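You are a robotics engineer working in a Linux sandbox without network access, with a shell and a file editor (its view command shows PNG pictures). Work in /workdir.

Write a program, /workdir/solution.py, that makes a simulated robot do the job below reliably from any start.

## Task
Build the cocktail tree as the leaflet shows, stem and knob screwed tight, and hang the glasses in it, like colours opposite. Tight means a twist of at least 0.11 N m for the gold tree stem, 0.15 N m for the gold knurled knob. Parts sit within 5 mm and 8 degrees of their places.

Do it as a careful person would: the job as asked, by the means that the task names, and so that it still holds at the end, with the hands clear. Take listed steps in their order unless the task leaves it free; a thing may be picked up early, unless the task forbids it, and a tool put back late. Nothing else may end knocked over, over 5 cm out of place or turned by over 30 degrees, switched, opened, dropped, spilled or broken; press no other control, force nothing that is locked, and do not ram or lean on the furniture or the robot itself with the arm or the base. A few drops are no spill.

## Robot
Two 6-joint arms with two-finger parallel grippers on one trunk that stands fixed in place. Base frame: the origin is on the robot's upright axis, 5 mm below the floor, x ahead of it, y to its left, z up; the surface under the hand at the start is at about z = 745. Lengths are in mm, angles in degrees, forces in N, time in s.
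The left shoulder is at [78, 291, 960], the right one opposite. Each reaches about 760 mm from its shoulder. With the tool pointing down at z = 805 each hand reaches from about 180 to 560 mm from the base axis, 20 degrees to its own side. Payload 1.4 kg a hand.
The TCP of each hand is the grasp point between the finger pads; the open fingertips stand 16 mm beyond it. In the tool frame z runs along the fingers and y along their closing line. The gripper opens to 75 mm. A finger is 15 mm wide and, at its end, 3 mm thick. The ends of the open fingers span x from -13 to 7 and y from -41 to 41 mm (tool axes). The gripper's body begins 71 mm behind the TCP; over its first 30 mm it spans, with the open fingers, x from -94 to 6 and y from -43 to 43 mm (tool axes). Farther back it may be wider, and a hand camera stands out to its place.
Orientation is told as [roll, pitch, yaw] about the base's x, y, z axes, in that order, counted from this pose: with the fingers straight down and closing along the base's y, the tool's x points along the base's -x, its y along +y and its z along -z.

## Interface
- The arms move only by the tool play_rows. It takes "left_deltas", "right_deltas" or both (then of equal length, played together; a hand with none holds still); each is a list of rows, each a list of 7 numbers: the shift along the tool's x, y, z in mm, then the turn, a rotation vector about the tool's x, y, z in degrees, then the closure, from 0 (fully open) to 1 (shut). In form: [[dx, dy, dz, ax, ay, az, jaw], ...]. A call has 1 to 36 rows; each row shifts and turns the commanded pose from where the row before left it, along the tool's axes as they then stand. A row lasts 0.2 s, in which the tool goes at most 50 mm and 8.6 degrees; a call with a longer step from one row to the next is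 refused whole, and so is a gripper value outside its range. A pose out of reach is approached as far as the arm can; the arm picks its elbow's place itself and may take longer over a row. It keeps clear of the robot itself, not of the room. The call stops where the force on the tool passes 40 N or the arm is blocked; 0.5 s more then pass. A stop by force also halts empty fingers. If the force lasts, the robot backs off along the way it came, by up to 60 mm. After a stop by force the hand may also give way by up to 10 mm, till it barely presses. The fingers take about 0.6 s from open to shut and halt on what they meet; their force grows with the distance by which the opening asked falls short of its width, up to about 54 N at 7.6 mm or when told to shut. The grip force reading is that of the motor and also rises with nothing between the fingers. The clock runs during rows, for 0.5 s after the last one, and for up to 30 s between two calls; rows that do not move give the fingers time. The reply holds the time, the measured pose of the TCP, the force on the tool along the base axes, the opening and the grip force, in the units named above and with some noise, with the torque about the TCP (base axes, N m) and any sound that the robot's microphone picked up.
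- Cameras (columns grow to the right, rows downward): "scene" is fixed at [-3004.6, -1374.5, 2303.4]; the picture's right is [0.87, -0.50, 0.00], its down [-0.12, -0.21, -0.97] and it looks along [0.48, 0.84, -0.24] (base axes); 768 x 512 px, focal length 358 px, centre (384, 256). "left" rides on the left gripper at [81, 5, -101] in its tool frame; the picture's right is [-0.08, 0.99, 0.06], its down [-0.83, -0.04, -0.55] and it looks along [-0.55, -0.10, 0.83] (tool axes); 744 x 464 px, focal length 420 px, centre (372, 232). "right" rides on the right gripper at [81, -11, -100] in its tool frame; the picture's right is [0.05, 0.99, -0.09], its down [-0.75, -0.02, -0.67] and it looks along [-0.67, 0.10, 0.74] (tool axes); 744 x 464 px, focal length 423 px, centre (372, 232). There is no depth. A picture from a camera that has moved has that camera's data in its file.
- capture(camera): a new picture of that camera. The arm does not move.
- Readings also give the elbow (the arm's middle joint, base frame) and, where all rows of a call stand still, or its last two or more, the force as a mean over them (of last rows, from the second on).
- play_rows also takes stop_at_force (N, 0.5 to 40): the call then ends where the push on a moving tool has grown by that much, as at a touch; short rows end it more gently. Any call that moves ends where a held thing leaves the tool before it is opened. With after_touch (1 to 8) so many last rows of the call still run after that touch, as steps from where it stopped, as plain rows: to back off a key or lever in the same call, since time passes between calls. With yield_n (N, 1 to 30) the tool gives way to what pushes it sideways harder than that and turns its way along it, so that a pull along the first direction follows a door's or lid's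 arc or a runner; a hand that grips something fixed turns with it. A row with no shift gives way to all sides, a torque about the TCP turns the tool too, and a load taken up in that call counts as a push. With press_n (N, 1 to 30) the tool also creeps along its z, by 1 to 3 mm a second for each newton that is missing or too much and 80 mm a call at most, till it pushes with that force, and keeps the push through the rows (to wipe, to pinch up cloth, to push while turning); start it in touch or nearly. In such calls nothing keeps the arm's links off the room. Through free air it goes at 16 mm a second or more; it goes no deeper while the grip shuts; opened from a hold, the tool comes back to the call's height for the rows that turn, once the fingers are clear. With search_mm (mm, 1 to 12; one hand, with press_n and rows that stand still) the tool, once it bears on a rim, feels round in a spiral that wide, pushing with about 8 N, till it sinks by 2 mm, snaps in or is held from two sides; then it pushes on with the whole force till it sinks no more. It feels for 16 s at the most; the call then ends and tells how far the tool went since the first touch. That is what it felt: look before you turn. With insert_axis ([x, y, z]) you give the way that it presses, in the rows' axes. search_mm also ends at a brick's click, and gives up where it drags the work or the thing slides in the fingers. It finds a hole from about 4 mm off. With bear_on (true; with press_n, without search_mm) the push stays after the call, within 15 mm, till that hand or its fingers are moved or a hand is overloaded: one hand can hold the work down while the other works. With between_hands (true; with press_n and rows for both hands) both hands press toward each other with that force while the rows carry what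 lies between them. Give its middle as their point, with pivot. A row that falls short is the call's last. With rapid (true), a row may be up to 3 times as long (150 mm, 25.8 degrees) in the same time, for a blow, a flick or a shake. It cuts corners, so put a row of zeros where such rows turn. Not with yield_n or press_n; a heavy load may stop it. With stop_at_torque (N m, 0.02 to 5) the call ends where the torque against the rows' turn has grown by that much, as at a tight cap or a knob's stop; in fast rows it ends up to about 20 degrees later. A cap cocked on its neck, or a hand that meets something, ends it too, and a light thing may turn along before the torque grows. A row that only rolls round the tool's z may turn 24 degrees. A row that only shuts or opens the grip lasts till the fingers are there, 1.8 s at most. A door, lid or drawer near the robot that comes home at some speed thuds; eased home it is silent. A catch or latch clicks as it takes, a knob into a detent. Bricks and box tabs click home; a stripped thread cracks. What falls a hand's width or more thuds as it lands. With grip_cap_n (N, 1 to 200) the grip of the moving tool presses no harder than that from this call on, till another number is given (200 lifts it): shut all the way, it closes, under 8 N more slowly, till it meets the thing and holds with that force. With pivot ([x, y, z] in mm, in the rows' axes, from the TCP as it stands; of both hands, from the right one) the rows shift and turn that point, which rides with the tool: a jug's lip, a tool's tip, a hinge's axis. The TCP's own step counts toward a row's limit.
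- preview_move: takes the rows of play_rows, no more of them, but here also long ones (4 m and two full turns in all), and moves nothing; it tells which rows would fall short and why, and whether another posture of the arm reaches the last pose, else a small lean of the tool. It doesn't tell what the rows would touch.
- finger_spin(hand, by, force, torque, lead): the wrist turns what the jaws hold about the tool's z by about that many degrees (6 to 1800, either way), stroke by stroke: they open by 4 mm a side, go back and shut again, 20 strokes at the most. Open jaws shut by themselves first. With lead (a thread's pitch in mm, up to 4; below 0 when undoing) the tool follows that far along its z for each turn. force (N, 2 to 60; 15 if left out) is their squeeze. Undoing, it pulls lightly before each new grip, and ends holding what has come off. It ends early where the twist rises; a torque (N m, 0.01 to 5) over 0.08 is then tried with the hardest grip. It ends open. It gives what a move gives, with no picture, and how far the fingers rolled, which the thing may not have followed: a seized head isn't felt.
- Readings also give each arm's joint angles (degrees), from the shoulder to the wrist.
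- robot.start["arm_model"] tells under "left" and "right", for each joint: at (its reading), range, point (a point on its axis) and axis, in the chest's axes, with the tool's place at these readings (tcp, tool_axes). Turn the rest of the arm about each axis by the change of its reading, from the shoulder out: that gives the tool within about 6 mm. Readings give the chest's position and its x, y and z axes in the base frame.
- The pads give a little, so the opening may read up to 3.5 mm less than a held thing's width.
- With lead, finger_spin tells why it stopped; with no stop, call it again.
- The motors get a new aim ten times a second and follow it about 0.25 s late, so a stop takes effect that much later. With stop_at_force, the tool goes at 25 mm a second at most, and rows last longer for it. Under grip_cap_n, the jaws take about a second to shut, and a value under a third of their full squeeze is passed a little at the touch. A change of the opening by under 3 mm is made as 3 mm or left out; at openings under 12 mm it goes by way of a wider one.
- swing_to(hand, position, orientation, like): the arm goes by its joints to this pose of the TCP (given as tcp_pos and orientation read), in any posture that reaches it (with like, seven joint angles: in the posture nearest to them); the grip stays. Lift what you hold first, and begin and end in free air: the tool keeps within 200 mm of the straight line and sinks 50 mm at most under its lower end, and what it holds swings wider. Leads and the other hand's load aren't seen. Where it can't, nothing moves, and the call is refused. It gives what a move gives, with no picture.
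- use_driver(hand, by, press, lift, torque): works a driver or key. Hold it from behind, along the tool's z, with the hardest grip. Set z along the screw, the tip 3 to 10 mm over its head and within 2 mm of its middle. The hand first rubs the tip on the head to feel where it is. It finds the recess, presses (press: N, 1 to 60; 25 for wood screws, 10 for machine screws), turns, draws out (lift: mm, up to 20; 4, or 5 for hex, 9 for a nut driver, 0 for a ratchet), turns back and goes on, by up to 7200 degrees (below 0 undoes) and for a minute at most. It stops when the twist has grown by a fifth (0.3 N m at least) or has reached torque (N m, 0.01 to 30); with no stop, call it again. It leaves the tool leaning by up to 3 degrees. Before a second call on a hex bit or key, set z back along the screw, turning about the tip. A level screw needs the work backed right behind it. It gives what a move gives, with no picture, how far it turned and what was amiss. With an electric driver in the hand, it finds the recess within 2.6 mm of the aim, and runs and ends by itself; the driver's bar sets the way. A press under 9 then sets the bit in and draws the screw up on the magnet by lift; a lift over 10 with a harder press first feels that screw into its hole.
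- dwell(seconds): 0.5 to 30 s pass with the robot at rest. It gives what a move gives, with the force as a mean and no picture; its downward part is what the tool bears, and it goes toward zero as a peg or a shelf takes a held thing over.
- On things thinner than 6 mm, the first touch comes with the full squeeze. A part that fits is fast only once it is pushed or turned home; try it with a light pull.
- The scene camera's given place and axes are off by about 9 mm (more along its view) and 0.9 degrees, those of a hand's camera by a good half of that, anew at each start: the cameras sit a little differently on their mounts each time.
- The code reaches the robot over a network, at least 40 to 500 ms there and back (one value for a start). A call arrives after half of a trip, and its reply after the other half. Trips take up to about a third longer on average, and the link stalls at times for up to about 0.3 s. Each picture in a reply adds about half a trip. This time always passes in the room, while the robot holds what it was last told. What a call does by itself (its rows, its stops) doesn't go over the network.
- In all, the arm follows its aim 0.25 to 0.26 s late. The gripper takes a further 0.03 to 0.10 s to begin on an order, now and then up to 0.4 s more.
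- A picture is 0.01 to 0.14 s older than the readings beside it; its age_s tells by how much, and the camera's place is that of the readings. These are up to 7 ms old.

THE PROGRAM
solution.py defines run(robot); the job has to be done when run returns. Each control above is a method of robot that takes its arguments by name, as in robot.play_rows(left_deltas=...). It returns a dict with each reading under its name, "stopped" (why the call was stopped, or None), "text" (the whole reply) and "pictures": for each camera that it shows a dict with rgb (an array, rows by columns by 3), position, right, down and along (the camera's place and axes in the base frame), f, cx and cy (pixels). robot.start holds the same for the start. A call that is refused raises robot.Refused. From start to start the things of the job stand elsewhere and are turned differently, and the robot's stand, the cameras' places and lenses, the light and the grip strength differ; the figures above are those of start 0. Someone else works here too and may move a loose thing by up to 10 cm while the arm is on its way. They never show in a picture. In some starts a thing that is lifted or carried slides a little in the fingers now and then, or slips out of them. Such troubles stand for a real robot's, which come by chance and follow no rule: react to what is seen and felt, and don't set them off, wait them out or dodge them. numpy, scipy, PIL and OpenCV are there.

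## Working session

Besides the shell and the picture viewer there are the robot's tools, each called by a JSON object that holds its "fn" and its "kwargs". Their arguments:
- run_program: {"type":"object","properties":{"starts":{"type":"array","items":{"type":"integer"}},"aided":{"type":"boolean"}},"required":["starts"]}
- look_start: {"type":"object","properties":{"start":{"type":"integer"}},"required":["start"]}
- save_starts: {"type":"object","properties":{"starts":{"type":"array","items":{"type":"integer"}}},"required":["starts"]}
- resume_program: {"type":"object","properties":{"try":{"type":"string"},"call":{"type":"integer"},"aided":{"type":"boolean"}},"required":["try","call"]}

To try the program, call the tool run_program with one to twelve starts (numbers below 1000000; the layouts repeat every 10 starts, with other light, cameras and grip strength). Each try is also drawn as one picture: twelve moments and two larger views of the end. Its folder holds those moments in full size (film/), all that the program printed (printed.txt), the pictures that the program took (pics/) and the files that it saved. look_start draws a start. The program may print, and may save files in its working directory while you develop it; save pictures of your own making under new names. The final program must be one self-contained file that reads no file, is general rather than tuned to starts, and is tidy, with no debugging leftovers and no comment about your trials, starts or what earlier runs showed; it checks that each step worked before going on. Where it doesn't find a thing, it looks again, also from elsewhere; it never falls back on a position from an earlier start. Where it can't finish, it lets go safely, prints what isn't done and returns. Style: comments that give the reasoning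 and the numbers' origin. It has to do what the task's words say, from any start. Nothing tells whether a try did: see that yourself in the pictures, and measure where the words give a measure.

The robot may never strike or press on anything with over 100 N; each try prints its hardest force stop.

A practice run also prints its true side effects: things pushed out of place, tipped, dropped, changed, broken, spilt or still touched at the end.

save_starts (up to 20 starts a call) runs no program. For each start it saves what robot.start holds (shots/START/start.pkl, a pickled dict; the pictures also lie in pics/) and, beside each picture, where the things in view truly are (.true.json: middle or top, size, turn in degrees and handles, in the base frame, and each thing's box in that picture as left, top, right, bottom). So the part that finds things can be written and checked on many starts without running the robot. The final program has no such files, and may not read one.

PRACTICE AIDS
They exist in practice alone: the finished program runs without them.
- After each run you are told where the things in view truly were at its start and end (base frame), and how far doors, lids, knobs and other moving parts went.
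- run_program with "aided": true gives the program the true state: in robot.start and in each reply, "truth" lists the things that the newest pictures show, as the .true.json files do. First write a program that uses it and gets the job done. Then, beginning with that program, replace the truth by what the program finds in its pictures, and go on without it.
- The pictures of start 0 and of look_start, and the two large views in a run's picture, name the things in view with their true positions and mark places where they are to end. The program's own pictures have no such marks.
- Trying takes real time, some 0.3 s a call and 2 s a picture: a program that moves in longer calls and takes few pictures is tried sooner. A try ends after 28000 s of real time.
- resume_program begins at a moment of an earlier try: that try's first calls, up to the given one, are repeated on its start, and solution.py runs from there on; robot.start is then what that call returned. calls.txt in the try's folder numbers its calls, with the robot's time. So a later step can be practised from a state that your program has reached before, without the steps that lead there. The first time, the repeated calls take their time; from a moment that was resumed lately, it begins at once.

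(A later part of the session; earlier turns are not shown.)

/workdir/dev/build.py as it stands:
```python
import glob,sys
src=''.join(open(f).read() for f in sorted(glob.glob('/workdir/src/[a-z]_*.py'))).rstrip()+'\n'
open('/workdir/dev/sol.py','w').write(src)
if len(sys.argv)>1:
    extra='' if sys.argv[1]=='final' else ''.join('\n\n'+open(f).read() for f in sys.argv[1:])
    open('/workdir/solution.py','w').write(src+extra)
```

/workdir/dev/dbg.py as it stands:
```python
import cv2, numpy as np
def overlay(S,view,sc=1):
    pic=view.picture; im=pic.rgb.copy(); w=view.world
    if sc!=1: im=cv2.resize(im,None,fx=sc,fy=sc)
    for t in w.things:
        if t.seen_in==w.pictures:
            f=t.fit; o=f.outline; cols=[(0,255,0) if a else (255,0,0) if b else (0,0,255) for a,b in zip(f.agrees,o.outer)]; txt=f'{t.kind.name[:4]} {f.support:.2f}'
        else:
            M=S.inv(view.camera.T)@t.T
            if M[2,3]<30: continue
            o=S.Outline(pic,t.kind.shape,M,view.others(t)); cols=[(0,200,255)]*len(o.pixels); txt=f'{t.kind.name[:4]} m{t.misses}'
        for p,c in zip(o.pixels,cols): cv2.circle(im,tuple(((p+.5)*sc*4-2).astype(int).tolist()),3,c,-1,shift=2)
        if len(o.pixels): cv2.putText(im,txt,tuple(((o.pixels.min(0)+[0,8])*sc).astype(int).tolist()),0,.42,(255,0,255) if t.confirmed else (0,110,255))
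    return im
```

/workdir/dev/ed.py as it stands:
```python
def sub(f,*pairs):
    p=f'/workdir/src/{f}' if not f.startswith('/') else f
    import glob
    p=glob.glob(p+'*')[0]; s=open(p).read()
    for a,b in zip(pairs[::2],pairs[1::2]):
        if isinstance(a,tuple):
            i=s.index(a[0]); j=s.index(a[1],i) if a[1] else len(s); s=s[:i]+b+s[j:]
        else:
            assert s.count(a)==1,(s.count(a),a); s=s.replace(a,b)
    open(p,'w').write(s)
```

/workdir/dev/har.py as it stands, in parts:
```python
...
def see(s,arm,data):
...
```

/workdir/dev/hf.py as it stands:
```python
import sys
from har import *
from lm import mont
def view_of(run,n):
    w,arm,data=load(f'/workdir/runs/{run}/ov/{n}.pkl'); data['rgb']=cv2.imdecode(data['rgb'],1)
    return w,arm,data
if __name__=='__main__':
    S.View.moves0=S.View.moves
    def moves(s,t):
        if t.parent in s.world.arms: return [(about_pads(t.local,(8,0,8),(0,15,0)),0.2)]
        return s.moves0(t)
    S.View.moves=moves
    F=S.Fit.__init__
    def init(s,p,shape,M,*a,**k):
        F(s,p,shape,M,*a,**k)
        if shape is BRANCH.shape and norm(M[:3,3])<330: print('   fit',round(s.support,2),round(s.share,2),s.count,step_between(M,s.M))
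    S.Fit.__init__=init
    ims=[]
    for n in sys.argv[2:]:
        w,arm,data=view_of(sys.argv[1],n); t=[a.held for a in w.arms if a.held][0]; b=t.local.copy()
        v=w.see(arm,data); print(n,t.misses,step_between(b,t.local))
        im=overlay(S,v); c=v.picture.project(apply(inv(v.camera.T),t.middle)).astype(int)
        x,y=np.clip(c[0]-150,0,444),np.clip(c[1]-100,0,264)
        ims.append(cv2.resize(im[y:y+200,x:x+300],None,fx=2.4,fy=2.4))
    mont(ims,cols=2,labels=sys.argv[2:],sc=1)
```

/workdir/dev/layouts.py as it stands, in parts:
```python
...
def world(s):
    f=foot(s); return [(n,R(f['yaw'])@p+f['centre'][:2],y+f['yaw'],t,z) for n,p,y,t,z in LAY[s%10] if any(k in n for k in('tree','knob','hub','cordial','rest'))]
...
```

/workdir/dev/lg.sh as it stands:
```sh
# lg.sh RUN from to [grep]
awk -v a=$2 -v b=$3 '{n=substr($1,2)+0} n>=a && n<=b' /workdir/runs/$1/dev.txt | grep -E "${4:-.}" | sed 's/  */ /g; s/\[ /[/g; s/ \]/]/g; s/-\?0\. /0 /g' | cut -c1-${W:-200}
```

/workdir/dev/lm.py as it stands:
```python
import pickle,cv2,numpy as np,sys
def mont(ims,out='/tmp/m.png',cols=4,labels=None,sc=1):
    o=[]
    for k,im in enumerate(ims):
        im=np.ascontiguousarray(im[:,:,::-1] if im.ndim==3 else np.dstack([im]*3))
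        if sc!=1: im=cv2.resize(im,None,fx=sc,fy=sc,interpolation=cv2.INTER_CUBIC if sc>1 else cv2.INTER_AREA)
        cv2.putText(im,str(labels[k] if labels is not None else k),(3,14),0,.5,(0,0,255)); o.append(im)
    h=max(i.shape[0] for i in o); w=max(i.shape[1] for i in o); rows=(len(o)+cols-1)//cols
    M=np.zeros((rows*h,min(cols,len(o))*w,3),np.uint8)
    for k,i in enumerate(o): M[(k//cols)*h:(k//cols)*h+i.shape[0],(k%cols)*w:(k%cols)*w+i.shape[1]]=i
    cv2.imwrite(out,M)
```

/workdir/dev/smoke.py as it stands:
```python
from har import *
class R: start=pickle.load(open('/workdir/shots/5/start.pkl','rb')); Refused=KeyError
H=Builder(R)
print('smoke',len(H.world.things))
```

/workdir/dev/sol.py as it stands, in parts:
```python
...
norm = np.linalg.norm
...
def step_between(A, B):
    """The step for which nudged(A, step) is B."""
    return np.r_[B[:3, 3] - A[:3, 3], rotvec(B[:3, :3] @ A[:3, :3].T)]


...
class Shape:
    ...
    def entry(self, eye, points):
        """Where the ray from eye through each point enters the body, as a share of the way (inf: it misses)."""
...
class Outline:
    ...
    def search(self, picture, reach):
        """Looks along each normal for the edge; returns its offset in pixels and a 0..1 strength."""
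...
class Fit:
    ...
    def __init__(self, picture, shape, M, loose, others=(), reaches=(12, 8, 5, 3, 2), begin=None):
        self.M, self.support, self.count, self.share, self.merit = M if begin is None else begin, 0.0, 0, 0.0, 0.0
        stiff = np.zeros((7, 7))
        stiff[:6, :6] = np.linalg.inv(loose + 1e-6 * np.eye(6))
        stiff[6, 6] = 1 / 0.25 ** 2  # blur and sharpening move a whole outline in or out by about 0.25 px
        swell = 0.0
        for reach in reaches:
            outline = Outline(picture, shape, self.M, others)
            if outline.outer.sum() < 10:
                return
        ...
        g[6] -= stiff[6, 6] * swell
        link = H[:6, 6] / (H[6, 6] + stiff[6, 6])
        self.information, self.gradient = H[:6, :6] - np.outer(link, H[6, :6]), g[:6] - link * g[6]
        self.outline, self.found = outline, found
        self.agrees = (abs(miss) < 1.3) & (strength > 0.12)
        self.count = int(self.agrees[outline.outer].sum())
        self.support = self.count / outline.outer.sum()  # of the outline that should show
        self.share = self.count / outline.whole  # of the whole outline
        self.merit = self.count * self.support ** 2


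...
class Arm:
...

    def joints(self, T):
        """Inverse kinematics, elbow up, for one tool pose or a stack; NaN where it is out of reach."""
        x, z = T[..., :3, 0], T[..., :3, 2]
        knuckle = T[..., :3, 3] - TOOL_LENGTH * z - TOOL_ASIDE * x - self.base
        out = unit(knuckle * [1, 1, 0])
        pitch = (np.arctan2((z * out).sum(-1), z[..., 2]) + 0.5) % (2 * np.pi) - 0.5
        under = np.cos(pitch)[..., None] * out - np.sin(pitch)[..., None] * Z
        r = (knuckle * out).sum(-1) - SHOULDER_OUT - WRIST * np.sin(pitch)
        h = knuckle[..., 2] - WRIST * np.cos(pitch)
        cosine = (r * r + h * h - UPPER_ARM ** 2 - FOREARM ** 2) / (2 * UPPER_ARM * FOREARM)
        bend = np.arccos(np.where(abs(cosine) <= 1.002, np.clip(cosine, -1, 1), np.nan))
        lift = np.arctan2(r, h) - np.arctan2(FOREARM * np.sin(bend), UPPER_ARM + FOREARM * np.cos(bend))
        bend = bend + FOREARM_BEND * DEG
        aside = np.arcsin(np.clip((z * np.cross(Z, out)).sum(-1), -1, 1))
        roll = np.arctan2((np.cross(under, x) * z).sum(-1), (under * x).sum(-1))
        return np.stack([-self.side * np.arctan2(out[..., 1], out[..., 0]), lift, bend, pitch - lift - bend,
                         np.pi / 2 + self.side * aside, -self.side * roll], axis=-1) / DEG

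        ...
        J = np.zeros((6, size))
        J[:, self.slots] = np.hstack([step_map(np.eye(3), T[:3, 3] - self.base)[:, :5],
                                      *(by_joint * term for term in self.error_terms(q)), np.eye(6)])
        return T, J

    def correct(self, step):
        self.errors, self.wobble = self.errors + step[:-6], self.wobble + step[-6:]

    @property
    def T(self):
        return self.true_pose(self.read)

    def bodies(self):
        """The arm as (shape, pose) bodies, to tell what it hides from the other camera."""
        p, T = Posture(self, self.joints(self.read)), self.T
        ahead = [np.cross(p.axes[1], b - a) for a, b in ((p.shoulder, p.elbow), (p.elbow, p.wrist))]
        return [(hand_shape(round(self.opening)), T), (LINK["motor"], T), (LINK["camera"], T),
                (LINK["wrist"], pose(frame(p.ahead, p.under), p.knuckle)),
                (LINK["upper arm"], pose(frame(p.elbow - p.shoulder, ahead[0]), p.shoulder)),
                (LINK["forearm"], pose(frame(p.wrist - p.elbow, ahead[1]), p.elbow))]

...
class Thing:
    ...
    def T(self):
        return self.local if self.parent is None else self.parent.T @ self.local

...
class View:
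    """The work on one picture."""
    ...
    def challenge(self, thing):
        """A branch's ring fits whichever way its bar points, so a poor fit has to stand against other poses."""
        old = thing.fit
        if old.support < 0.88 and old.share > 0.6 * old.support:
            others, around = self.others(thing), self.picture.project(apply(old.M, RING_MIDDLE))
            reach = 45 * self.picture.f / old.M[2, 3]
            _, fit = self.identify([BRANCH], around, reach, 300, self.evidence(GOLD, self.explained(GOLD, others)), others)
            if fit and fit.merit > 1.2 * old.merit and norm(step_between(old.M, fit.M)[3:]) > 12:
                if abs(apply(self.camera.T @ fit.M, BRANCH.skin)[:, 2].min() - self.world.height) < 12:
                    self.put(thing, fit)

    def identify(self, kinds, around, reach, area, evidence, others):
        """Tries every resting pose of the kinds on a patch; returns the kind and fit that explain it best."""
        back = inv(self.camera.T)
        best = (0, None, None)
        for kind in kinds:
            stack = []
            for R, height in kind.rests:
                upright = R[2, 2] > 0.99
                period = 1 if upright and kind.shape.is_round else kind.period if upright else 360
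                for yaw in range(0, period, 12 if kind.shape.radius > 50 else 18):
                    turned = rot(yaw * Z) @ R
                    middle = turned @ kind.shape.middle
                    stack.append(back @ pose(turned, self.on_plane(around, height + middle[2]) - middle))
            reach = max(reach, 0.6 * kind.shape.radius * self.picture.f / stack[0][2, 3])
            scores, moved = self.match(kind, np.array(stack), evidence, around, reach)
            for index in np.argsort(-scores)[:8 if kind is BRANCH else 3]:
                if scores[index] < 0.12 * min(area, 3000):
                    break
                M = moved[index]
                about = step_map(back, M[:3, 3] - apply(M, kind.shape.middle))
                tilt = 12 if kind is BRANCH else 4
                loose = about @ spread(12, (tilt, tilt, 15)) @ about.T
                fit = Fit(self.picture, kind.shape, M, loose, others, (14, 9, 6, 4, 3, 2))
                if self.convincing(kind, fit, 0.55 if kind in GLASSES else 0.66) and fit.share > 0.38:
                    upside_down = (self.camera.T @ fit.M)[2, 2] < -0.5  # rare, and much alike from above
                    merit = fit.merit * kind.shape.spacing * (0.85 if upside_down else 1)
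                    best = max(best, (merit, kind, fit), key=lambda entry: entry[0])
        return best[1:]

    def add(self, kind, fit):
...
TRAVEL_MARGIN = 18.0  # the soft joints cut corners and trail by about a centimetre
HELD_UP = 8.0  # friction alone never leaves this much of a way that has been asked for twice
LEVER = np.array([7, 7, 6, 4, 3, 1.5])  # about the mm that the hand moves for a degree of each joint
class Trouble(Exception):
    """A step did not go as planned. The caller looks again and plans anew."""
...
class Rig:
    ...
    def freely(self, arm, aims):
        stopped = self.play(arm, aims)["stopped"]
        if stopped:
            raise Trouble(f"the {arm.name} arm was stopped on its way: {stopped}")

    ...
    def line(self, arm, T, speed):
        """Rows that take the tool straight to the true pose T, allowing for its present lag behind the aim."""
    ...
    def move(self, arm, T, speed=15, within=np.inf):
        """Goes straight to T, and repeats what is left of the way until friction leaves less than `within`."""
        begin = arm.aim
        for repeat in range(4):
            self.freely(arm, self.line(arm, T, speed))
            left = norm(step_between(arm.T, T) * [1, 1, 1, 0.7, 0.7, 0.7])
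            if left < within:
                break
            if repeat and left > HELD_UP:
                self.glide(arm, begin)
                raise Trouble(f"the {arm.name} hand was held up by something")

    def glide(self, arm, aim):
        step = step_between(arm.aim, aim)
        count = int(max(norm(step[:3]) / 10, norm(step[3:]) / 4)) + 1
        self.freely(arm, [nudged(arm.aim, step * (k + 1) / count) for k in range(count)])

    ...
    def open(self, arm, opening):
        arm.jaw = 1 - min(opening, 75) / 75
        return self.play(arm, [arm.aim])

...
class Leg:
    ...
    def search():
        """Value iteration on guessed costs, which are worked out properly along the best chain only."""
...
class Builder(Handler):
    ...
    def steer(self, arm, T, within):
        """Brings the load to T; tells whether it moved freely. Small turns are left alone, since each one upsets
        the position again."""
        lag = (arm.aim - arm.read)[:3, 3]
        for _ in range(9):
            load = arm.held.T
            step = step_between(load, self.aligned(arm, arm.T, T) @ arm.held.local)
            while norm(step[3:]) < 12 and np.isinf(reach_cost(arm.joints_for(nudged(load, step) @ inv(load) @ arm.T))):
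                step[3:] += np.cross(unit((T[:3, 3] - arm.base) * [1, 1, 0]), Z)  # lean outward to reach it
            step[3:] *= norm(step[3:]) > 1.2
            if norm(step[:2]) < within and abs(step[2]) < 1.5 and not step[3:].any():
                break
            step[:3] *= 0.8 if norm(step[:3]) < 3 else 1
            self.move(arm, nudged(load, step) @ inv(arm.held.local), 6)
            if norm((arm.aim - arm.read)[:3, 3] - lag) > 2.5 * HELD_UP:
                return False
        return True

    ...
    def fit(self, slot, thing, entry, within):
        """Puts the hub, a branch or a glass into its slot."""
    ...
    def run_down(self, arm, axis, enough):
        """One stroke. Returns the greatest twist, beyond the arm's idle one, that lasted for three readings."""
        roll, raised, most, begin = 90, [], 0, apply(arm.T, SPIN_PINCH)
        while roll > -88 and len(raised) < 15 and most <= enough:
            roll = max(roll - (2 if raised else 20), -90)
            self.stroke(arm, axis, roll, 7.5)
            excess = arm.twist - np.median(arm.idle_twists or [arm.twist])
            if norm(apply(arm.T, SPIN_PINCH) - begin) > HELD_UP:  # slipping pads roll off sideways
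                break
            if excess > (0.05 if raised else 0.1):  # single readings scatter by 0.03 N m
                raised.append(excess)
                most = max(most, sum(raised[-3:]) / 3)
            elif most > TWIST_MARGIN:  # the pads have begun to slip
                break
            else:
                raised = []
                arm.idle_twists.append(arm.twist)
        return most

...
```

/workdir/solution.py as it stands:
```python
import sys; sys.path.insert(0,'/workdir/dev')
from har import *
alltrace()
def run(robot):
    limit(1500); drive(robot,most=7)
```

View /tmp/m.png

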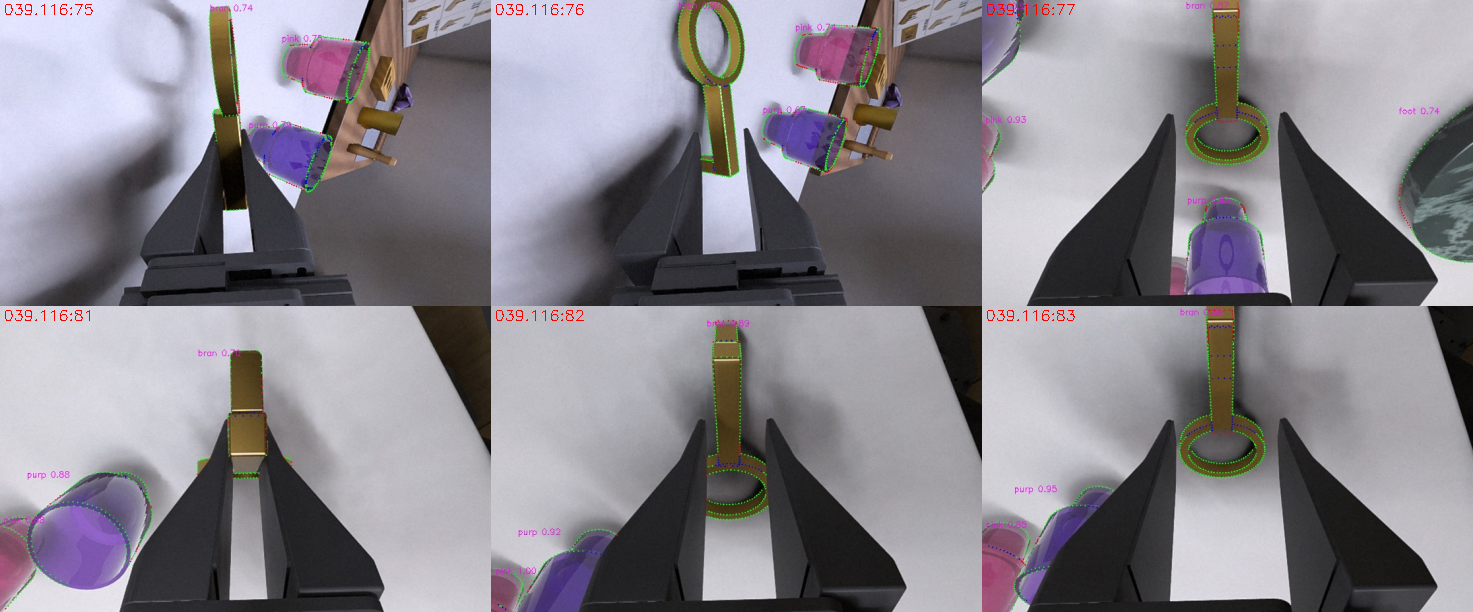

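```bash
cd /workdir/dev; cat > ch.py <<'E'
"""all flips of loose branches in the logs: what challenge saw"""
import sys,glob,re
from har import *
from hf import view_of
P0=S.View.put; C0=S.View.challenge
def ch(s,t):
    old=t.fit; b=t.T.copy(); n=len(t.seen_from); conf=t.confirmed; C0(s,t)
    if t.fit is not old: print(tag,f'seen{n} {int(conf)} old {old.support:.2f}/{old.share:.2f}/{old.count} up{b[2,:3].round(2).tolist()} z{b[2,3]-s.world.height:.0f} new {t.fit.support:.2f}/{t.fit.share:.2f}/{t.fit.count} up{t.T[2,:3].round(2).tolist()} z{t.T[2,3]-s.world.height:.0f} rot{norm(step_between(b,t.T)[3:]):.0f}',flush=True)
S.View.challenge=ch; S.View.discover=S.View.map_table=lambda s:None
for d in sorted(glob.glob('/workdir/runs/0[23]*')):
    run=os.path.basename(d)
    if run<sys.argv[1] or not os.path.exists(d+'/dev.txt'): continue
    for l in open(d+'/dev.txt'):
        m=re.search(r'PIC (\d+)',l)
        if m and any(len(x.split())==6 and norm(np.array(x.split(),float)[3:])>12 for x in re.findall(r'(?<!HELD )(?<!NEW )bran\[([^\]]*)\]',l)):
            try: w,arm,data=view_of(run,m.group(1))
            except Exception: continue
            for t in w.things: t.share=.3
            tag=f'{run}:{m.group(1)}'; w.see(arm,data)
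E
python3 ch.py 025
```

```text
025_start26:3 seen2 1 old 0.43/0.43/74 up[0.42, -0.59, 0.69] z12 new 0.97/0.97/233 up[-0.24, -0.0, 0.97] z21 rot64
025_start3:57 seen25 1 old 0.60/0.60/133 up[-0.24, -0.0, 0.97] z20 new 0.71/0.71/143 up[-0.25, -0.26, 0.93] z20 rot15
025_start3:63 seen19 1 old 0.84/0.84/197 up[-0.24, -0.0, 0.97] z20 new 0.89/0.89/213 up[-0.24, 0.0, -0.97] z39 rot180
025_start3:66 seen21 1 old 0.60/0.60/128 up[-0.23, 0.0, -0.97] z38 new 1.00/1.00/216 up[-0.24, -0.0, 0.97] z21 rot180
027_start18:245 seen37 1 old 0.76/0.57/112 up[0.01, -0.0, 1.0] z23 new 0.88/0.51/105 up[0.0, 0.09, 1.0] z10 rot19
027_start7:20 seen8 1 old 0.87/0.63/121 up[-0.24, -0.0, 0.97] z21 new 0.97/0.68/131 up[0.03, 0.24, 0.97] z10 rot79
028_start12:76 seen36 1 old 0.85/0.58/135 up[-0.0, -0.0, 1.0] z-6 new 0.91/0.91/218 up[-0.01, -0.0, -1.0] z12 rot179
029_start0:87 seen2 1 old 0.44/0.42/79 up[0.21, 0.37, 0.91] z-14 new 0.69/0.43/87 up[-0.28, -0.11, 0.95] z20 rot149
029_start21:43 seen2 1 old 0.57/0.56/127 up[0.0, 0.01, -1.0] z13 new 0.94/0.94/221 up[-0.0, -0.0, -1.0] z13 rot179
034_start18:150 seen40 1 old 0.76/0.71/167 up[-0.24, 0.0, 0.97] z20 new 0.85/0.69/164 up[-0.24, -0.01, -0.97] z39 rot180
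034_start18:152 seen42 1 old 0.74/0.74/175 up[-0.25, -0.01, -0.97] z39 new 0.91/0.91/205 up[-0.24, -0.0, 0.97] z20 rot180
036_start108:9 seen3 1 old 0.63/0.46/104 up[0.01, -0.11, 0.99] z25 new 0.91/0.58/125 up[0.07, -0.08, 0.99] z19 rot36
036_start12:38 seen2 0 old 0.78/0.55/70 up[-0.44, 0.04, 0.9] z33 new 0.99/0.59/136 up[-0.01, 0.0, -1.0] z15 rot163
037_start108:9 seen3 1 old 0.76/0.56/126 up[0.03, -0.1, 0.99] z23 new 0.98/0.76/160 up[0.07, -0.08, 0.99] z19 rot24
037_start108:160 seen43 1 old 0.71/0.48/76 up[-0.24, -0.0, 0.97] z20 new 0.87/0.76/139 up[-0.0, 0.22, 0.98] z19 rot140
037_start28:59 seen25 1 old 0.78/0.53/108 up[-0.24, 0.0, 0.97] z21 new 0.83/0.57/119 up[-0.23, -0.0, -0.97] z37 rot180
037_start28:61 seen27 1 old 0.65/0.57/134 up[-0.24, -0.01, -0.97] z39 new 0.93/0.82/185 up[-0.24, 0.0, 0.97] z21 rot180
037_start48:108 seen2 0 old 0.78/0.59/80 up[0.24, 0.95, 0.19] z8 new 0.79/0.79/96 up[-0.25, 0.12, 0.96] z10 rot178
038_start111:64 seen9 1 old 0.70/0.54/94 up[-0.09, -0.59, 0.8] z17 new 0.66/0.66/131 up[0.12, -0.16, 0.98] z14 rot40
038_start111:85 seen2 0 old 0.68/0.68/120 up[0.25, 0.97, 0.03] z14 new 0.82/0.67/120 up[0.25, -0.97, -0.03] z14 rot180
039_start101:3 seen2 1 old 0.69/0.66/148 up[0.32, 0.95, 0.01] z-2 new 0.99/0.91/215 up[0.23, -0.97, -0.02] z5 rot180
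039_start111:13 seen2 1 old 0.64/0.50/103 up[0.47, 0.88, -0.01] z-14 new 0.99/0.68/142 up[0.26, -0.97, -0.01] z2 rot137
039_start116:77 seen30 1 old 0.84/0.72/170 up[-0.24, -0.0, 0.97] z20 new 0.87/0.85/202 up[-0.24, -0.0, -0.97] z39 rot180
039_start116:78 seen32 1 old 0.75/0.75/97 up[-0.25, -0.0, -0.97] z40 new 0.96/0.94/167 up[-0.25, 0.0, 0.97] z21 rot180
039_start116:83 seen38 1 old 0.83/0.73/171 up[-0.25, 0.0, 0.97] z21 new 0.88/0.88/210 up[-0.24, -0.01, -0.97] z39 rot180
039_start48:32 seen11 1 old 0.80/0.52/108 up[-0.24, -0.0, 0.97] z21 new 0.92/0.61/141 up[-0.25, -0.0, -0.97] z41 rot180
039_start48:34 seen13 1 old 0.54/0.36/84 up[-0.25, 0.0, -0.97] z41 new 0.99/0.72/163 up[-0.24, 0.0, 0.97] z21 rot180
```

```bash
cd /workdir/dev; cat > e1.py <<'E'
from ed import sub
sub('f_world','''if fit and fit.merit > 1.2 * old.merit and norm''','''if fit and self.merit(fit) > 1.2 * self.merit(old) and norm''',
'''                    upside_down = (self.camera.T @ fit.M)[2, 2] < -0.5  # rare, and much alike from above
                    merit = fit.merit * kind.shape.spacing * (0.85 if upside_down else 1)
                    best = max(best, (merit, kind, fit), key=lambda entry: entry[0])
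        return best[1:]
''','''                    best = max(best, (self.merit(fit) * kind.shape.spacing, kind, fit), key=lambda entry: entry[0])
        return best[1:]

    def merit(self, fit):
        """From above a branch looks much the same on its back. That is rare, and without a prop it then lies level."""
        up = (self.camera.T @ fit.M)[2]
        return fit.count * fit.support ** 2 * (1 if up[2] > -0.5 else 0.85 if abs(up[0]) < 0.13 else 0.55)
''')
sub('d_vision','''self.M, self.support, self.count, self.share, self.merit = M if begin is None else begin, 0.0, 0, 0.0, 0.0''','''self.M, self.support, self.count, self.share = M if begin is None else begin, 0.0, 0, 0.0''',
'''        self.merit = self.count * self.support ** 2
''','')
sub('e_arm','''    def joints(self, T):''','''    @property
    def lag(self):
        return (self.aim - self.read)[:3, 3]

    def joints(self, T):''')
sub('g_motion',('''        begin = arm.aim
        for repeat''','''    def glide'''),'''        begin, lag = arm.aim, arm.lag
        for _ in range(4):
            self.freely(arm, self.line(arm, T, speed))
            if norm(step_between(arm.T, T) * [1, 1, 1, 0.7, 0.7, 0.7]) < within:
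                break
            if norm(arm.lag - lag) > HELD_UP:
                self.glide(arm, begin)
                raise Trouble(f"the {arm.name} hand was held up by something")

''','''HELD_UP = 8.0  # friction alone never leaves this much of a way that has been asked for twice''','''HELD_UP = 17.0  # in free air, friction changes the tool's lag behind its aim by about half as much at most''')
sub('j_build','''lag = (arm.aim - arm.read)[:3, 3]''','''lag = arm.lag''','''norm((arm.aim - arm.read)[:3, 3] - lag) > 2.5 * HELD_UP''','''norm(arm.lag - lag) > HELD_UP''',
'''- begin) > HELD_UP:''','''- begin) > 9:''')
E
python3 e1.py; grep -n "\.merit" ../src/*.py *.py | grep -v "^sol" | head; python3 build.py; python3 smoke.py; python3 ch.py 025 | cut -c1-150
```

```text
../src/f_world.py:442:            if fit and self.merit(fit) > 1.2 * self.merit(old) and norm(step_between(old.M, fit.M)[3:]) > 12:
../src/f_world.py:470:                    best = max(best, (self.merit(fit) * kind.shape.spacing, kind, fit), key=lambda entry: entry[0])
e1.py:2:sub('f_world','''if fit and fit.merit > 1.2 * old.merit and norm''','''if fit and self.merit(fit) > 1.2 * self.merit(old) and norm''',
e1.py:4:                    merit = fit.merit * kind.shape.spacing * (0.85 if upside_down else 1)
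e1.py:7:''','''                    best = max(best, (self.merit(fit) * kind.shape.spacing, kind, fit), key=lambda entry: entry[0])
e1.py:15:sub('d_vision','''self.M, self.support, self.count, self.share, self.merit = M if begin is None else begin, 0.0, 0, 0.0, 0.0''','''self.M, self.support, self.count, self.share = M if begin is None else begin, 0.0, 0, 0.0''',
e1.py:16:'''        self.merit = self.count * self.support ** 2
smoke 3
025_start26:3 seen2 1 old 0.43/0.43/74 up[0.42, -0.59, 0.69] z12 new 0.97/0.97/233 up[-0.24, -0.0, 0.97] z21 rot64
025_start3:57 seen25 1 old 0.60/0.60/133 up[-0.24, -0.0, 0.97] z20 new 0.71/0.71/143 up[-0.25, -0.26, 0.93] z20 rot15
025_start3:66 seen21 1 old 0.60/0.60/128 up[-0.23, 0.0, -0.97] z38 new 1.00/1.00/216 up[-0.24, -0.0, 0.97] z21 rot180
027_start18:245 seen37 1 old 0.76/0.57/112 up[0.01, -0.0, 1.0] z23 new 0.88/0.51/105 up[0.0, 0.09, 1.0] z10 rot19
027_start7:20 seen8 1 old 0.87/0.63/121 up[-0.24, -0.0, 0.97] z21 new 0.97/0.68/131 up[0.03, 0.24, 0.97] z10 rot79
028_start12:76 seen36 1 old 0.85/0.58/135 up[-0.0, -0.0, 1.0] z-6 new 0.91/0.91/218 up[-0.01, -0.0, -1.0] z12 rot179
029_start0:87 seen2 1 old 0.44/0.42/79 up[0.21, 0.37, 0.91] z-14 new 0.69/0.43/87 up[-0.28, -0.11, 0.95] z20 rot149
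029_start21:43 seen2 1 old 0.57/0.56/127 up[0.0, 0.01, -1.0] z13 new 0.94/0.94/221 up[-0.0, -0.0, -1.0] z13 rot179
034_start18:152 seen42 1 old 0.74/0.74/175 up[-0.25, -0.01, -0.97] z39 new 0.91/0.91/205 up[-0.24, -0.0, 0.97] z20 rot180
036_start108:9 seen3 1 old 0.63/0.46/104 up[0.01, -0.11, 0.99] z25 new 0.91/0.58/125 up[0.07, -0.08, 0.99] z19 rot36
036_start12:38 seen2 0 old 0.78/0.55/70 up[-0.44, 0.04, 0.9] z33 new 0.99/0.59/136 up[-0.01, 0.0, -1.0] z15 rot163
037_start108:9 seen3 1 old 0.76/0.56/126 up[0.03, -0.1, 0.99] z23 new 0.98/0.76/160 up[0.07, -0.08, 0.99] z19 rot24
037_start108:160 seen43 1 old 0.71/0.48/76 up[-0.24, -0.0, 0.97] z20 new 0.87/0.76/139 up[-0.0, 0.22, 0.98] z19 rot140
037_start28:61 seen27 1 old 0.65/0.57/134 up[-0.24, -0.01, -0.97] z39 new 0.93/0.82/185 up[-0.24, 0.0, 0.97] z21 rot180
037_start48:108 seen2 0 old 0.78/0.59/80 up[0.24, 0.95, 0.19] z8 new 0.79/0.79/96 up[-0.25, 0.12, 0.96] z10 rot178
038_start111:64 seen9 1 old 0.70/0.54/94 up[-0.09, -0.59, 0.8] z17 new 0.66/0.66/131 up[0.12, -0.16, 0.98] z14 rot40
038_start111:85 seen2 0 old 0.68/0.68/120 up[0.25, 0.97, 0.03] z14 new 0.82/0.67/120 up[0.25, -0.97, -0.03] z14 rot180
039_start101:3 seen2 1 old 0.69/0.66/148 up[0.32, 0.95, 0.01] z-2 new 0.99/0.91/215 up[0.23, -0.97, -0.02] z5 rot180
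039_start111:13 seen2 1 old 0.64/0.50/103 up[0.47, 0.88, -0.01] z-14 new 0.99/0.68/142 up[0.26, -0.97, -0.01] z2 rot137
039_start116:78 seen32 1 old 0.75/0.75/97 up[-0.25, -0.0, -0.97] z40 new 0.96/0.94/167 up[-0.25, 0.0, 0.97] z21 rot180
039_start48:34 seen13 1 old 0.54/0.36/84 up[-0.25, 0.0, -0.97] z41 new 0.99/0.72/163 up[-0.24, 0.0, 0.97] z21 rot180
```

```bash
cd /workdir/dev; awk 'length>120 {print FILENAME":"FNR": "$0}' ../src/*.py
```

```text
../src/f_world.py:97:         """Kalman update for `miss + H @ step = 0`. A miss counts less as it nears the gate, and beyond it not at all."""
../src/f_world.py:238:         return self.bodies([t for t in self.world.things if t is not thing and (t.misses == 0 or t.parent is not self.world.table)])
../src/f_world.py:263:         if middle[2] < 30 or norm(middle) > 900 or not picture.inside(picture.project(middle), -picture.f * radius / middle[2]):
../src/f_world.py:441:             _, fit = self.identify([BRANCH], around, reach, 300, self.evidence(GOLD, self.explained(GOLD, others)), others)
../src/h_plan.py:87:         branch.add(np.array([14, 0, 3.5]), side * Y, 11, (0, 20, 35, 43, -20, -35, -43), [11], 1, start=Z)  # on its back
../src/i_handling.py:46:                 hidden = np.any([shape.entry(apply(T, eyes[index]), apply(T, marks)) < 1 for shape, T in screens], axis=0)
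../src/i_handling.py:211:         """Gets a thing into a hand that can bring it to one of the goals. Returns the arm, the goal and the tool pose."""
../src/j_build.py:164:                 options.append((push.cost + 5 * (rake is not None) + 2.5 * bool(leave_out), thing, push, rake, leave_out))
../src/j_build.py:176:             costs = grasp_costs(obstacles, GRASPS[BRANCH], branch.T).min(1) + MOVE_COST * (GRASPS[BRANCH].role != "rake")
```

{"fn": "run_program", "kwargs": {"starts": [100,102,104,106], "aided": true}}

```text
start 100: the program ran to its end; ended at 1470 s after 784 calls; force stops 0; side effects: none; picture: runs/040_start100/film.png
truly, at the start (base frame, mm): marble tree foot middle [493.0, 161.0, 755.0], turned -94.0 degrees; walnut hub middle [332.0, 120.0, 748.0], turned -78.0 degrees; gold tree branch middle [524.0, 551.0, 740.0], turned -54.0 degrees; purple cordial glass middle [523.0, -116.0, 772.0], turned -68.0 degrees; gold tree branch middle [477.0, 384.0, 756.0], turned -171.0 degrees; pink cordial glass middle [587.0, -59.0, 772.0], turned -173.0 degrees; gold tree branch middle [315.0, 232.0, 740.0], turned 171.0 degrees; purple cordial glass middle [666.0, -140.0, 772.0], turned -73.0 degrees; gold tree branch middle [489.0, 296.0, 756.0], turned 8.0 degrees; pink cordial glass middle [621.0, -282.0, 772.0], turned -35.0 degrees; gold tree stem middle [501.0, 6.0, 754.0], turned 25.0 degrees; gold knurled knob middle [241.0, 32.0, 746.0], turned 24.0 degrees; beech branch rest middle [443.0, 389.0, 747.0], turned -82.0 degrees
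truly, at the end (base frame, mm): marble tree foot middle [405.0, 96.0, 755.0], turned -98.0 degrees; walnut hub middle [405.0, 96.0, 898.0], turned 105.0 degrees; gold tree branch middle [388.0, 163.0, 906.0], turned 105.0 degrees; purple cordial glass middle [503.0, 122.0, 931.0], turned -54.0 degrees; gold tree branch middle [473.0, 114.0, 906.0], turned 15.0 degrees; pink cordial glass middle [380.0, 194.0, 931.0], turned 142.0 degrees; gold tree branch middle [423.0, 29.0, 906.0], turned -75.0 degrees; purple cordial glass middle [309.0, 70.0, 931.0], turned 24.0 degrees; gold tree branch middle [338.0, 79.0, 906.0], turned -165.0 degrees; pink cordial glass middle [432.0, -1.0, 931.0], turned -71.0 degrees; gold tree stem middle [405.0, 96.0, 843.0], turned -160.0 degrees; gold knurled knob middle [405.0, 96.0, 933.0], turned -173.0 degrees; beech branch rest middle [443.0, 389.0, 747.0], turned -82.0 degrees
The tree is built and the glasses hang in it.
[784] END 11 pics 161 cpu 82

start 102: the program ran to its end; ended at 386 s after 197 calls; force stops 0; side effects: none; picture: runs/040_start102/film.png
truly, at the start (base frame, mm): marble tree foot middle [750.0, -161.0, 763.0], turned -148.0 degrees; walnut hub middle [614.0, -402.0, 755.0], turned -86.0 degrees; gold tree branch middle [1003.0, 183.0, 763.0], turned 174.0 degrees; purple cordial glass middle [661.0, -325.0, 779.0], turned -30.0 degrees; gold tree branch middle [636.0, 121.0, 747.0], turned -144.0 degrees; pink cordial glass middle [505.0, -484.0, 779.0], turned -40.0 degrees; gold tree branch middle [599.0, -1.0, 747.0], turned -56.0 degrees; purple cordial glass middle [523.0, -291.0, 779.0], turned -18.0 degrees; gold tree branch middle [958.0, -103.0, 747.0], turned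 9.0 degrees; pink cordial glass middle [456.0, -264.0, 779.0], turned 152.0 degrees; gold tree stem middle [431.0, -133.0, 761.0], turned 2.0 degrees; gold knurled knob middle [578.0, -140.0, 754.0], turned 29.0 degrees
truly, at the end (base frame, mm): marble tree foot middle [418.0, -148.0, 763.0], turned -175.0 degrees; walnut hub middle [614.0, -402.0, 755.0], turned -86.0 degrees; gold tree branch middle [1003.0, 183.0, 763.0], turned 174.0 degrees; purple cordial glass middle [661.0, -325.0, 779.0], turned -30.0 degrees; gold tree branch middle [636.0, 121.0, 747.0], turned -144.0 degrees; gold tree branch middle [599.0, -1.0, 747.0], turned -56.0 degrees; gold tree branch middle [958.0, -103.0, 747.0], turned 9.0 degrees; pink cordial glass middle [397.0, -418.0, 779.0], turned 149.0 degrees; gold knurled knob middle [293.0, -382.0, 765.0], turned 61.0 degrees
190 Setback: the branch is out of reach.
191 Setback: the branch is out of reach.
192 Setback: the branch is out of reach.
193 Setback: the branch is out of reach.
194 Setback: the branch is out of reach.
195 Setback: the branch is out of reach.
196 Setback: the branch is out of reach.
[197] END 0 pics 44 cpu 40

start 104: the program ran to its end; ended at 1212 s after 712 calls; force stops 0; side effects: none; picture: runs/040_start104/film.png
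truly, at the start (base frame, mm): marble tree foot middle [456.0, 9.0, 751.0], turned -112.0 degrees; walnut hub middle [313.0, -142.0, 744.0], turned -167.0 degrees; gold tree branch middle [439.0, 434.0, 752.0], turned -71.0 degrees; purple cordial glass middle [572.0, -298.0, 768.0], turned -51.0 degrees; gold tree branch middle [482.0, 338.0, 752.0], turned -12.0 degrees; pink cordial glass middle [551.0, -201.0, 768.0], turned 7.0 degrees; gold tree branch middle [311.0, 189.0, 736.0], turned 74.0 degrees; purple cordial glass middle [221.0, -314.0, 768.0], turned 84.0 degrees; gold tree branch middle [482.0, 276.0, 747.0], turned -176.0 degrees; pink cordial glass middle [365.0, -426.0, 768.0], turned 95.0 degrees; gold tree stem middle [594.0, 123.0, 750.0], turned 94.0 degrees; gold knurled knob middle [457.0, -119.0, 742.0], turned -38.0 degrees; beech branch rest middle [443.0, 312.0, 743.0], turned -102.0 degrees
truly, at the end (base frame, mm): marble tree foot middle [355.0, 36.0, 751.0], turned -120.0 degrees; walnut hub middle [355.0, 36.0, 894.0], turned 93.0 degrees; gold tree branch middle [424.0, 40.0, 902.0], turned 3.0 degrees; purple cordial glass middle [253.0, 31.0, 927.0], turned 30.0 degrees; gold tree branch middle [286.0, 32.0, 902.0], turned -177.0 degrees; pink cordial glass middle [348.0, 137.0, 927.0], turned 110.0 degrees; gold tree branch middle [359.0, -33.0, 902.0], turned -87.0 degrees; purple cordial glass middle [456.0, 43.0, 927.0], turned 3.0 degrees; gold tree branch middle [351.0, 106.0, 902.0], turned 93.0 degrees; pink cordial glass middle [361.0, -64.0, 927.0], turned 127.0 degrees; gold tree stem middle [355.0, 36.0, 839.0], turned 13.0 degrees; gold knurled knob middle [355.0, 36.0, 929.0], turned -93.0 degrees; beech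 branch rest middle [443.0, 313.0, 743.0], turned -102.0 degrees
681 Setback: swing_to was refused: it found no way there; nothing moved.
The tree is built and the glasses hang in it.
[711] END 11 pics 133 cpu 76

start 106: the program ran to its end; ended at 1154 s after 677 calls; force stops 0; side effects: none; picture: runs/040_start106/film.png
truly, at the start (base frame, mm): marble tree foot middle [522.0, 175.0, 758.0], turned -70.0 degrees; walnut hub middle [350.0, -42.0, 750.0], turned -5.0 degrees; gold tree branch middle [394.0, 494.0, 756.0], turned -81.0 degrees; purple cordial glass middle [434.0, -203.0, 774.0], turned -23.0 degrees; pink cordial glass middle [644.0, -41.0, 774.0], turned -58.0 degrees; gold tree branch middle [596.0, 381.0, 742.0], turned 129.0 degrees; purple cordial glass middle [540.0, -29.0, 774.0], turned 163.0 degrees; gold tree branch middle [280.0, 397.0, 742.0], turned 180.0 degrees; pink cordial glass middle [526.0, -215.0, 774.0], turned -35.0 degrees; gold tree stem middle [330.0, 184.0, 756.0], turned 118.0 degrees; gold knurled knob middle [326.0, 53.0, 749.0], turned -67.0 degrees; beech branch rest middle [440.0, 437.0, 749.0], turned -105.0 degrees
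truly, at the end (base frame, mm): marble tree foot middle [463.0, 214.0, 758.0], turned -68.0 degrees; gold tree branch middle [500.0, 156.0, 909.0], turned -58.0 degrees; purple cordial glass middle [548.0, 269.0, 934.0], turned 56.0 degrees; gold tree branch middle [404.0, 177.0, 909.0], turned -148.0 degrees; pink cordial glass middle [410.0, 299.0, 934.0], turned -76.0 degrees; purple cordial glass middle [379.0, 161.0, 934.0], turned 87.0 degrees; pink cordial glass middle [517.0, 130.0, 934.0], turned 72.0 degrees; gold tree stem middle [463.0, 214.0, 845.0], turned 170.0 degrees; beech branch rest middle [440.0, 437.0, 749.0], turned -105.0 degrees
The tree is built and the glasses hang in it.
[677] END 11 pics 131 cpu 76
```

```bash
cd /workdir/dev; ls ../runs/040_start102/ck | sort -n | tr '\n' ' '; ls ../runs/036_start12/ck | sort -n | tr '\n' ' '; cat top.py | head -30; W=260 bash lg.sh 040_start104 679 683 | cut -c1-260
```

```text
0.pkl 100.pkl 114.pkl 129.pkl 148.pkl 170.pkl 190.pkl 191.pkl 192.pkl 193.pkl 194.pkl 195.pkl 196.pkl 0.pkl 57.pkl 72.pkl 92.pkl 111.pkl 128.pkl 156.pkl 163.pkl 166.pkl 169.pkl 172.pkl 175.pkl 178.pkl from har import *
def top(H,sc=.5):
    w=H.world; im=np.full((int(950*sc),int(1600*sc),3),60,np.uint8)
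    px=lambda p:np.c_[(800-np.atleast_2d(p)[:,1])*sc,(950-np.atleast_2d(p)[:,0])*sc].astype(np.int32)
    g=box(MAP_X,MAP_Y,[0]); cv2.fillConvexPoly(im,cv2.convexHull(px(g[w.table_margin(g)>0])),(235,235,235))
    col={GOLD:(200,160,0),WALNUT:(90,50,20),MARBLE:(60,100,70),BEECH:(220,180,140),PINK:(255,120,170),PURPLE:(130,60,200)}
    for t in sorted(w.things,key=lambda t:t.middle[2]):
        for c,k in zip(t.kind.shape.corners,t.kind.shape.colours): cv2.fillConvexPoly(im,cv2.convexHull(px(apply(t.T,c))),col[k])
    for a in H.arms:
        for sh,T in a.bodies():
            for c in sh.corners: cv2.polylines(im,[cv2.convexHull(px(apply(T,c)))],True,(0,0,0))
        cv2.circle(im,tuple(px(a.base)[0].tolist()),int(690*sc),(255,0,0))
    if H.site is not None: cv2.circle(im,tuple(px(H.site)[0].tolist()),int(130*sc),(0,0,255))
    return im
def why(o,q):
    p=Posture(o.arm,(q+o.arm.joint_errors(q))[None]); return f'q{q} all{o.of_postures(q[None])} links{o.of_links(p)} hand{o.of_hand(p.tool,hand_spheres(45))}'
if __name__=='__main__':
    from lm import mont
    mont([top(load(f)) for f in sys.argv[1:]],cols=2,labels=[f[-12:] for f in sys.argv[1:]])
[679 1157] r 4 [-15. 0.8 -25.9 0 0 -0.] 1.0 -> [548.3 -198. 810.7] [0.6 -30 -67.9] F [-2.5 -0.5 -1.9] t 0.01 w 55.1 12.4 
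[680 1157] PIC 126 r 0.1s 1 HELD pink[0.5 0.4 -0.2 -0.4 0.4 0.2] s0.75/0.67
[681 1158] l 19 [-367.8 378.2 53.6 -46. -50.2 -6.3] 0.0 -> [-14. 65. 1158.8] [-35.3 -9.6 -21.1] F [-1.5 0.8 -0.3] t 0.0 w 75.1 0.0 
[681 1158] ## TROUBLE swing_to was refused: it found no way there; nothing moved ['fit:2433', 'insert:2334', 'go:1815', 'park:1810', 'travel:1366', 'anchor:1372', 'call:1329']
[682 1161] r {'seconds': 2} -> [548.8 -197.7 811.6] [0.8 -30.1 -68.] F [1.2 0.4 -0.7] t -0.01 w 55.1 12.7 
[682 1161] CHECKPOINT 
[682 1161] >> fetch pink glass[547.2 -206.2 796.6] 
[683 1166] l 18 [-361.1 378. 50.3 -46. -49.3 -5.9] 0.0 -> [305.3 365.8 1108.6] [-0.3 -40.2 15.5] F [0.8 -1. 1.7] t 0.02 w 75.1 0.1 
```

```bash
cd /workdir/dev; python3 top.py ../runs/040_start102/ck/190.pkl ../runs/036_start12/ck/178.pkl; W=300 bash lg.sh 040_start104 660 684 '^\[[0-9 ]*\] l|>>'
```

```text
[663 1131] >> verify 
[663 1131] >> fetch pink glass[547.8 -205.8 770.1] 
[663 1131] >> pick right pink glass[547.8 -205.8 770.1] 
[664 1135] l 36 [-310.8 86.7 -150.1 1.5 -30.2 12.8] 0.0 -> [-21.5 70.4 1150.5] [-33.5 -10.3 -22.6] F [0.2 0.9 -0.4] t 0.03 w 75.1 0.0 
[665 1136] l {'position': [-21.5, 70.4, 1150.5], 'orientation': [-33.5, -10.300000000000008, -22.600000000000005], 'like': [100.81921612608764, -23.92926344107583, 0.0, 89.94885891984234, 79.15562382573651, 91.90671058562211, 74.51362504578488]} -> [-21.2 70.5 1150.3] [-33.4 -10.4 -22.5] F [0.1 0.8 
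[666 1137] l 30 [-322.2 207.4 -25.7 -26. -62. 27.] 0.0 -> [-21. 68.9 1157.3] [-34.7 -9.3 -22.2] F [-0.7 0 -1.6] t 0.03 w 75.1 0.1 
[667 1138] l {'position': [-21.0, 68.9, 1157.3], 'orientation': [-34.699999999999996, -9.299999999999994, -22.200000000000003], 'like': [99.50550041038284, -23.7703246338125, 0.0, 88.7711324149293, 79.22682208433834, 90.25859242914845, 74.3107435969494]} -> [-21.1 69. 1157.3] [-34.7 -9.4 -22.2] F [-
[668 1140] l 30 [-320.6 210.4 -20.1 -26.9 -62.6 27.6] 0.0 -> [-20.3 68.1 1159.8] [-35.2 -9.1 -22.] F [-0.2 0.5 -1.2] t 0.0 w 75.1 0.1 
[669 1140] l {'position': [-20.3, 68.1, 1159.8], 'orientation': [-35.2, -9.099999999999994, -22.0], 'like': [98.98632843959356, -23.75666203795586, 0.0, 88.39370280649202, 79.15383427412519, 89.77744436223645, 74.16693125352414]} -> [-20.2 68.1 1159.7] [-35.2 -9.1 -22.] F [-0.1 0.5 -1.3] t -0.04 w 7
[670 1141] l {'position': [-20.2, 68.1, 1159.7], 'orientation': [-35.2, -9.099999999999994, -22.0], 'like': [98.94934753076673, -23.773546397913833, 0.0, 88.4306570353859, 79.13388599754312, 89.75559850666109, 74.13709233586069]} -> [-20.3 68.1 1159.8] [-35.2 -9.1 -22.] F [0.7 -0.5 -0.5] t 0.01 w 75
[681 1158] l 19 [-367.8 378.2 53.6 -46. -50.2 -6.3] 0.0 -> [-14. 65. 1158.8] [-35.3 -9.6 -21.1] F [-1.5 0.8 -0.3] t 0.0 w 75.1 0.0 
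[682 1161] >> fetch pink glass[547.2 -206.2 796.6] 
[683 1166] l 18 [-361.1 378. 50.3 -46. -49.3 -5.9] 0.0 -> [305.3 365.8 1108.6] [-0.3 -40.2 15.5] F [0.8 -1. 1.7] t 0.02 w 75.1 0.1 
[684 1167] l {'position': [305.3, 365.8, 1108.6], 'orientation': [-0.29999999999999727, -40.19999999999999, 15.499999999999996], 'like': [-15.055448004010028, -24.462286234224383, 0.0, 99.72057160914892, 64.54078700334843, 89.9869430918222, 0.33954563852489267]} -> [305.5 365.8 1108.6] [-0.2 -40.3 1
```

View /tmp/m.png

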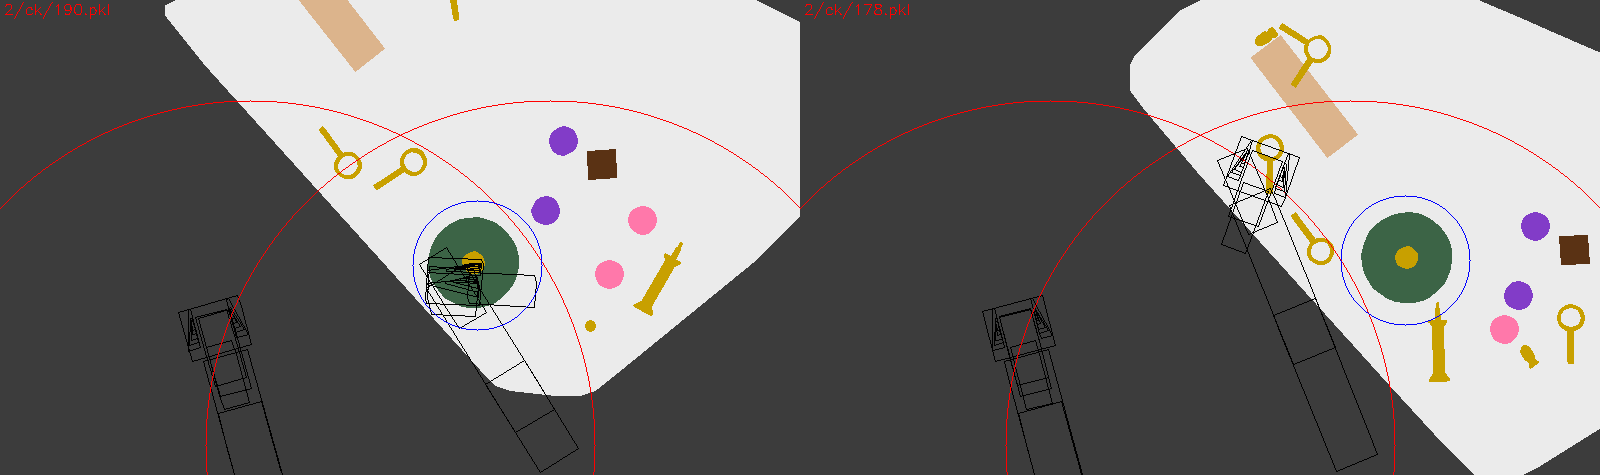

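```bash
cd /workdir/dev; W=600 bash lg.sh 040_start104 635 664 '^\[[0-9 ]*\] l' | cut -c1-330; W=200 bash lg.sh 040_start104 659 672 '^\[[0-9 ]*\] r'; grep -n "^ *66[46]\b\|^ *681\b" ../runs/040_start104/calls.txt | cut -c1-400; grep -l "out of reach" ../runs/0[34]*/dev.txt | head -30 | wc -l
```

```text
[637 1081] l 20 [-143.3 349.3 -43.1 -48.2 -6.8 -31.1] 0.0 -> [302.5 365.1 1108.1] [0.1 -39.9 15.1] F [0.7 -1.2 0.2] t 0.06 w 75.1 0.0 
[638 1082] l {'position': [302.5, 365.1, 1108.1], 'orientation': [0.10000000000000014, -39.89999999999999, 15.1], 'like': [-14.863977016717595, -24.785565003702278, 0.0, 99.84782715424981, 65.03829310283369, 90.25139610430259, 0.18107014006129463]} -> [302.6 365.2 1108.] [0.1 -39.9 15.1] F [-0.1 -0.4 0.] t 0.03 w 75.1 0.1 
[649 1116] l 35 [286.7 -112.6 10.2 10.6 27.8 -10.4] 0.0 -> [80.8 119.5 1029.6] [-0.2 -45.1 -30.2] F [-0.9 -1.1 1.5] t 0.02 w 75.1 0.0 
[664 1135] l 36 [-310.8 86.7 -150.1 1.5 -30.2 12.8] 0.0 -> [-21.5 70.4 1150.5] [-33.5 -10.3 -22.6] F [0.2 0.9 -0.4] t 0.03 w 75.1 0.0 
[659 1128] r 1 [1.2 0.2 -1.5 -0.1 0 0.] 1.0 -> [247.4 39.2 944.7] [3.4 9. -24.4] F [1.4 0.9 1.1] t 0.01 w 54.7 12.6 
[660 1129] r 1 [0 0 0 0 0 0.] 0.08 -> [247.7 39.1 944.7] [3.5 8.9 -24.4] F [1.2 0.4 0.4] t 0.0 w 68.8 0.0 
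[661 1131] r 4 [-0.1 1.4 -37.7 0 0 0.] 0.08 -> [251.8 35.7 980.2] [3.5 8.9 -24.5] F [-0.8 -2.3 -1.9] t -0.01 w 68.8 0.0 
[671 1146] r 21 [-232.9 14.1 200.9 8.9 -49.7 31.6] 0.07 -> [542. -172. 832.6] [1.9 -29.7 -68.6] F [-1. -0.7 0.6] t -0.03 w 68.8 0.0 
664:664 1135.1 s play_rows
666:666 1137.2 s play_rows
681:681 1158.2 s play_rows
7
```

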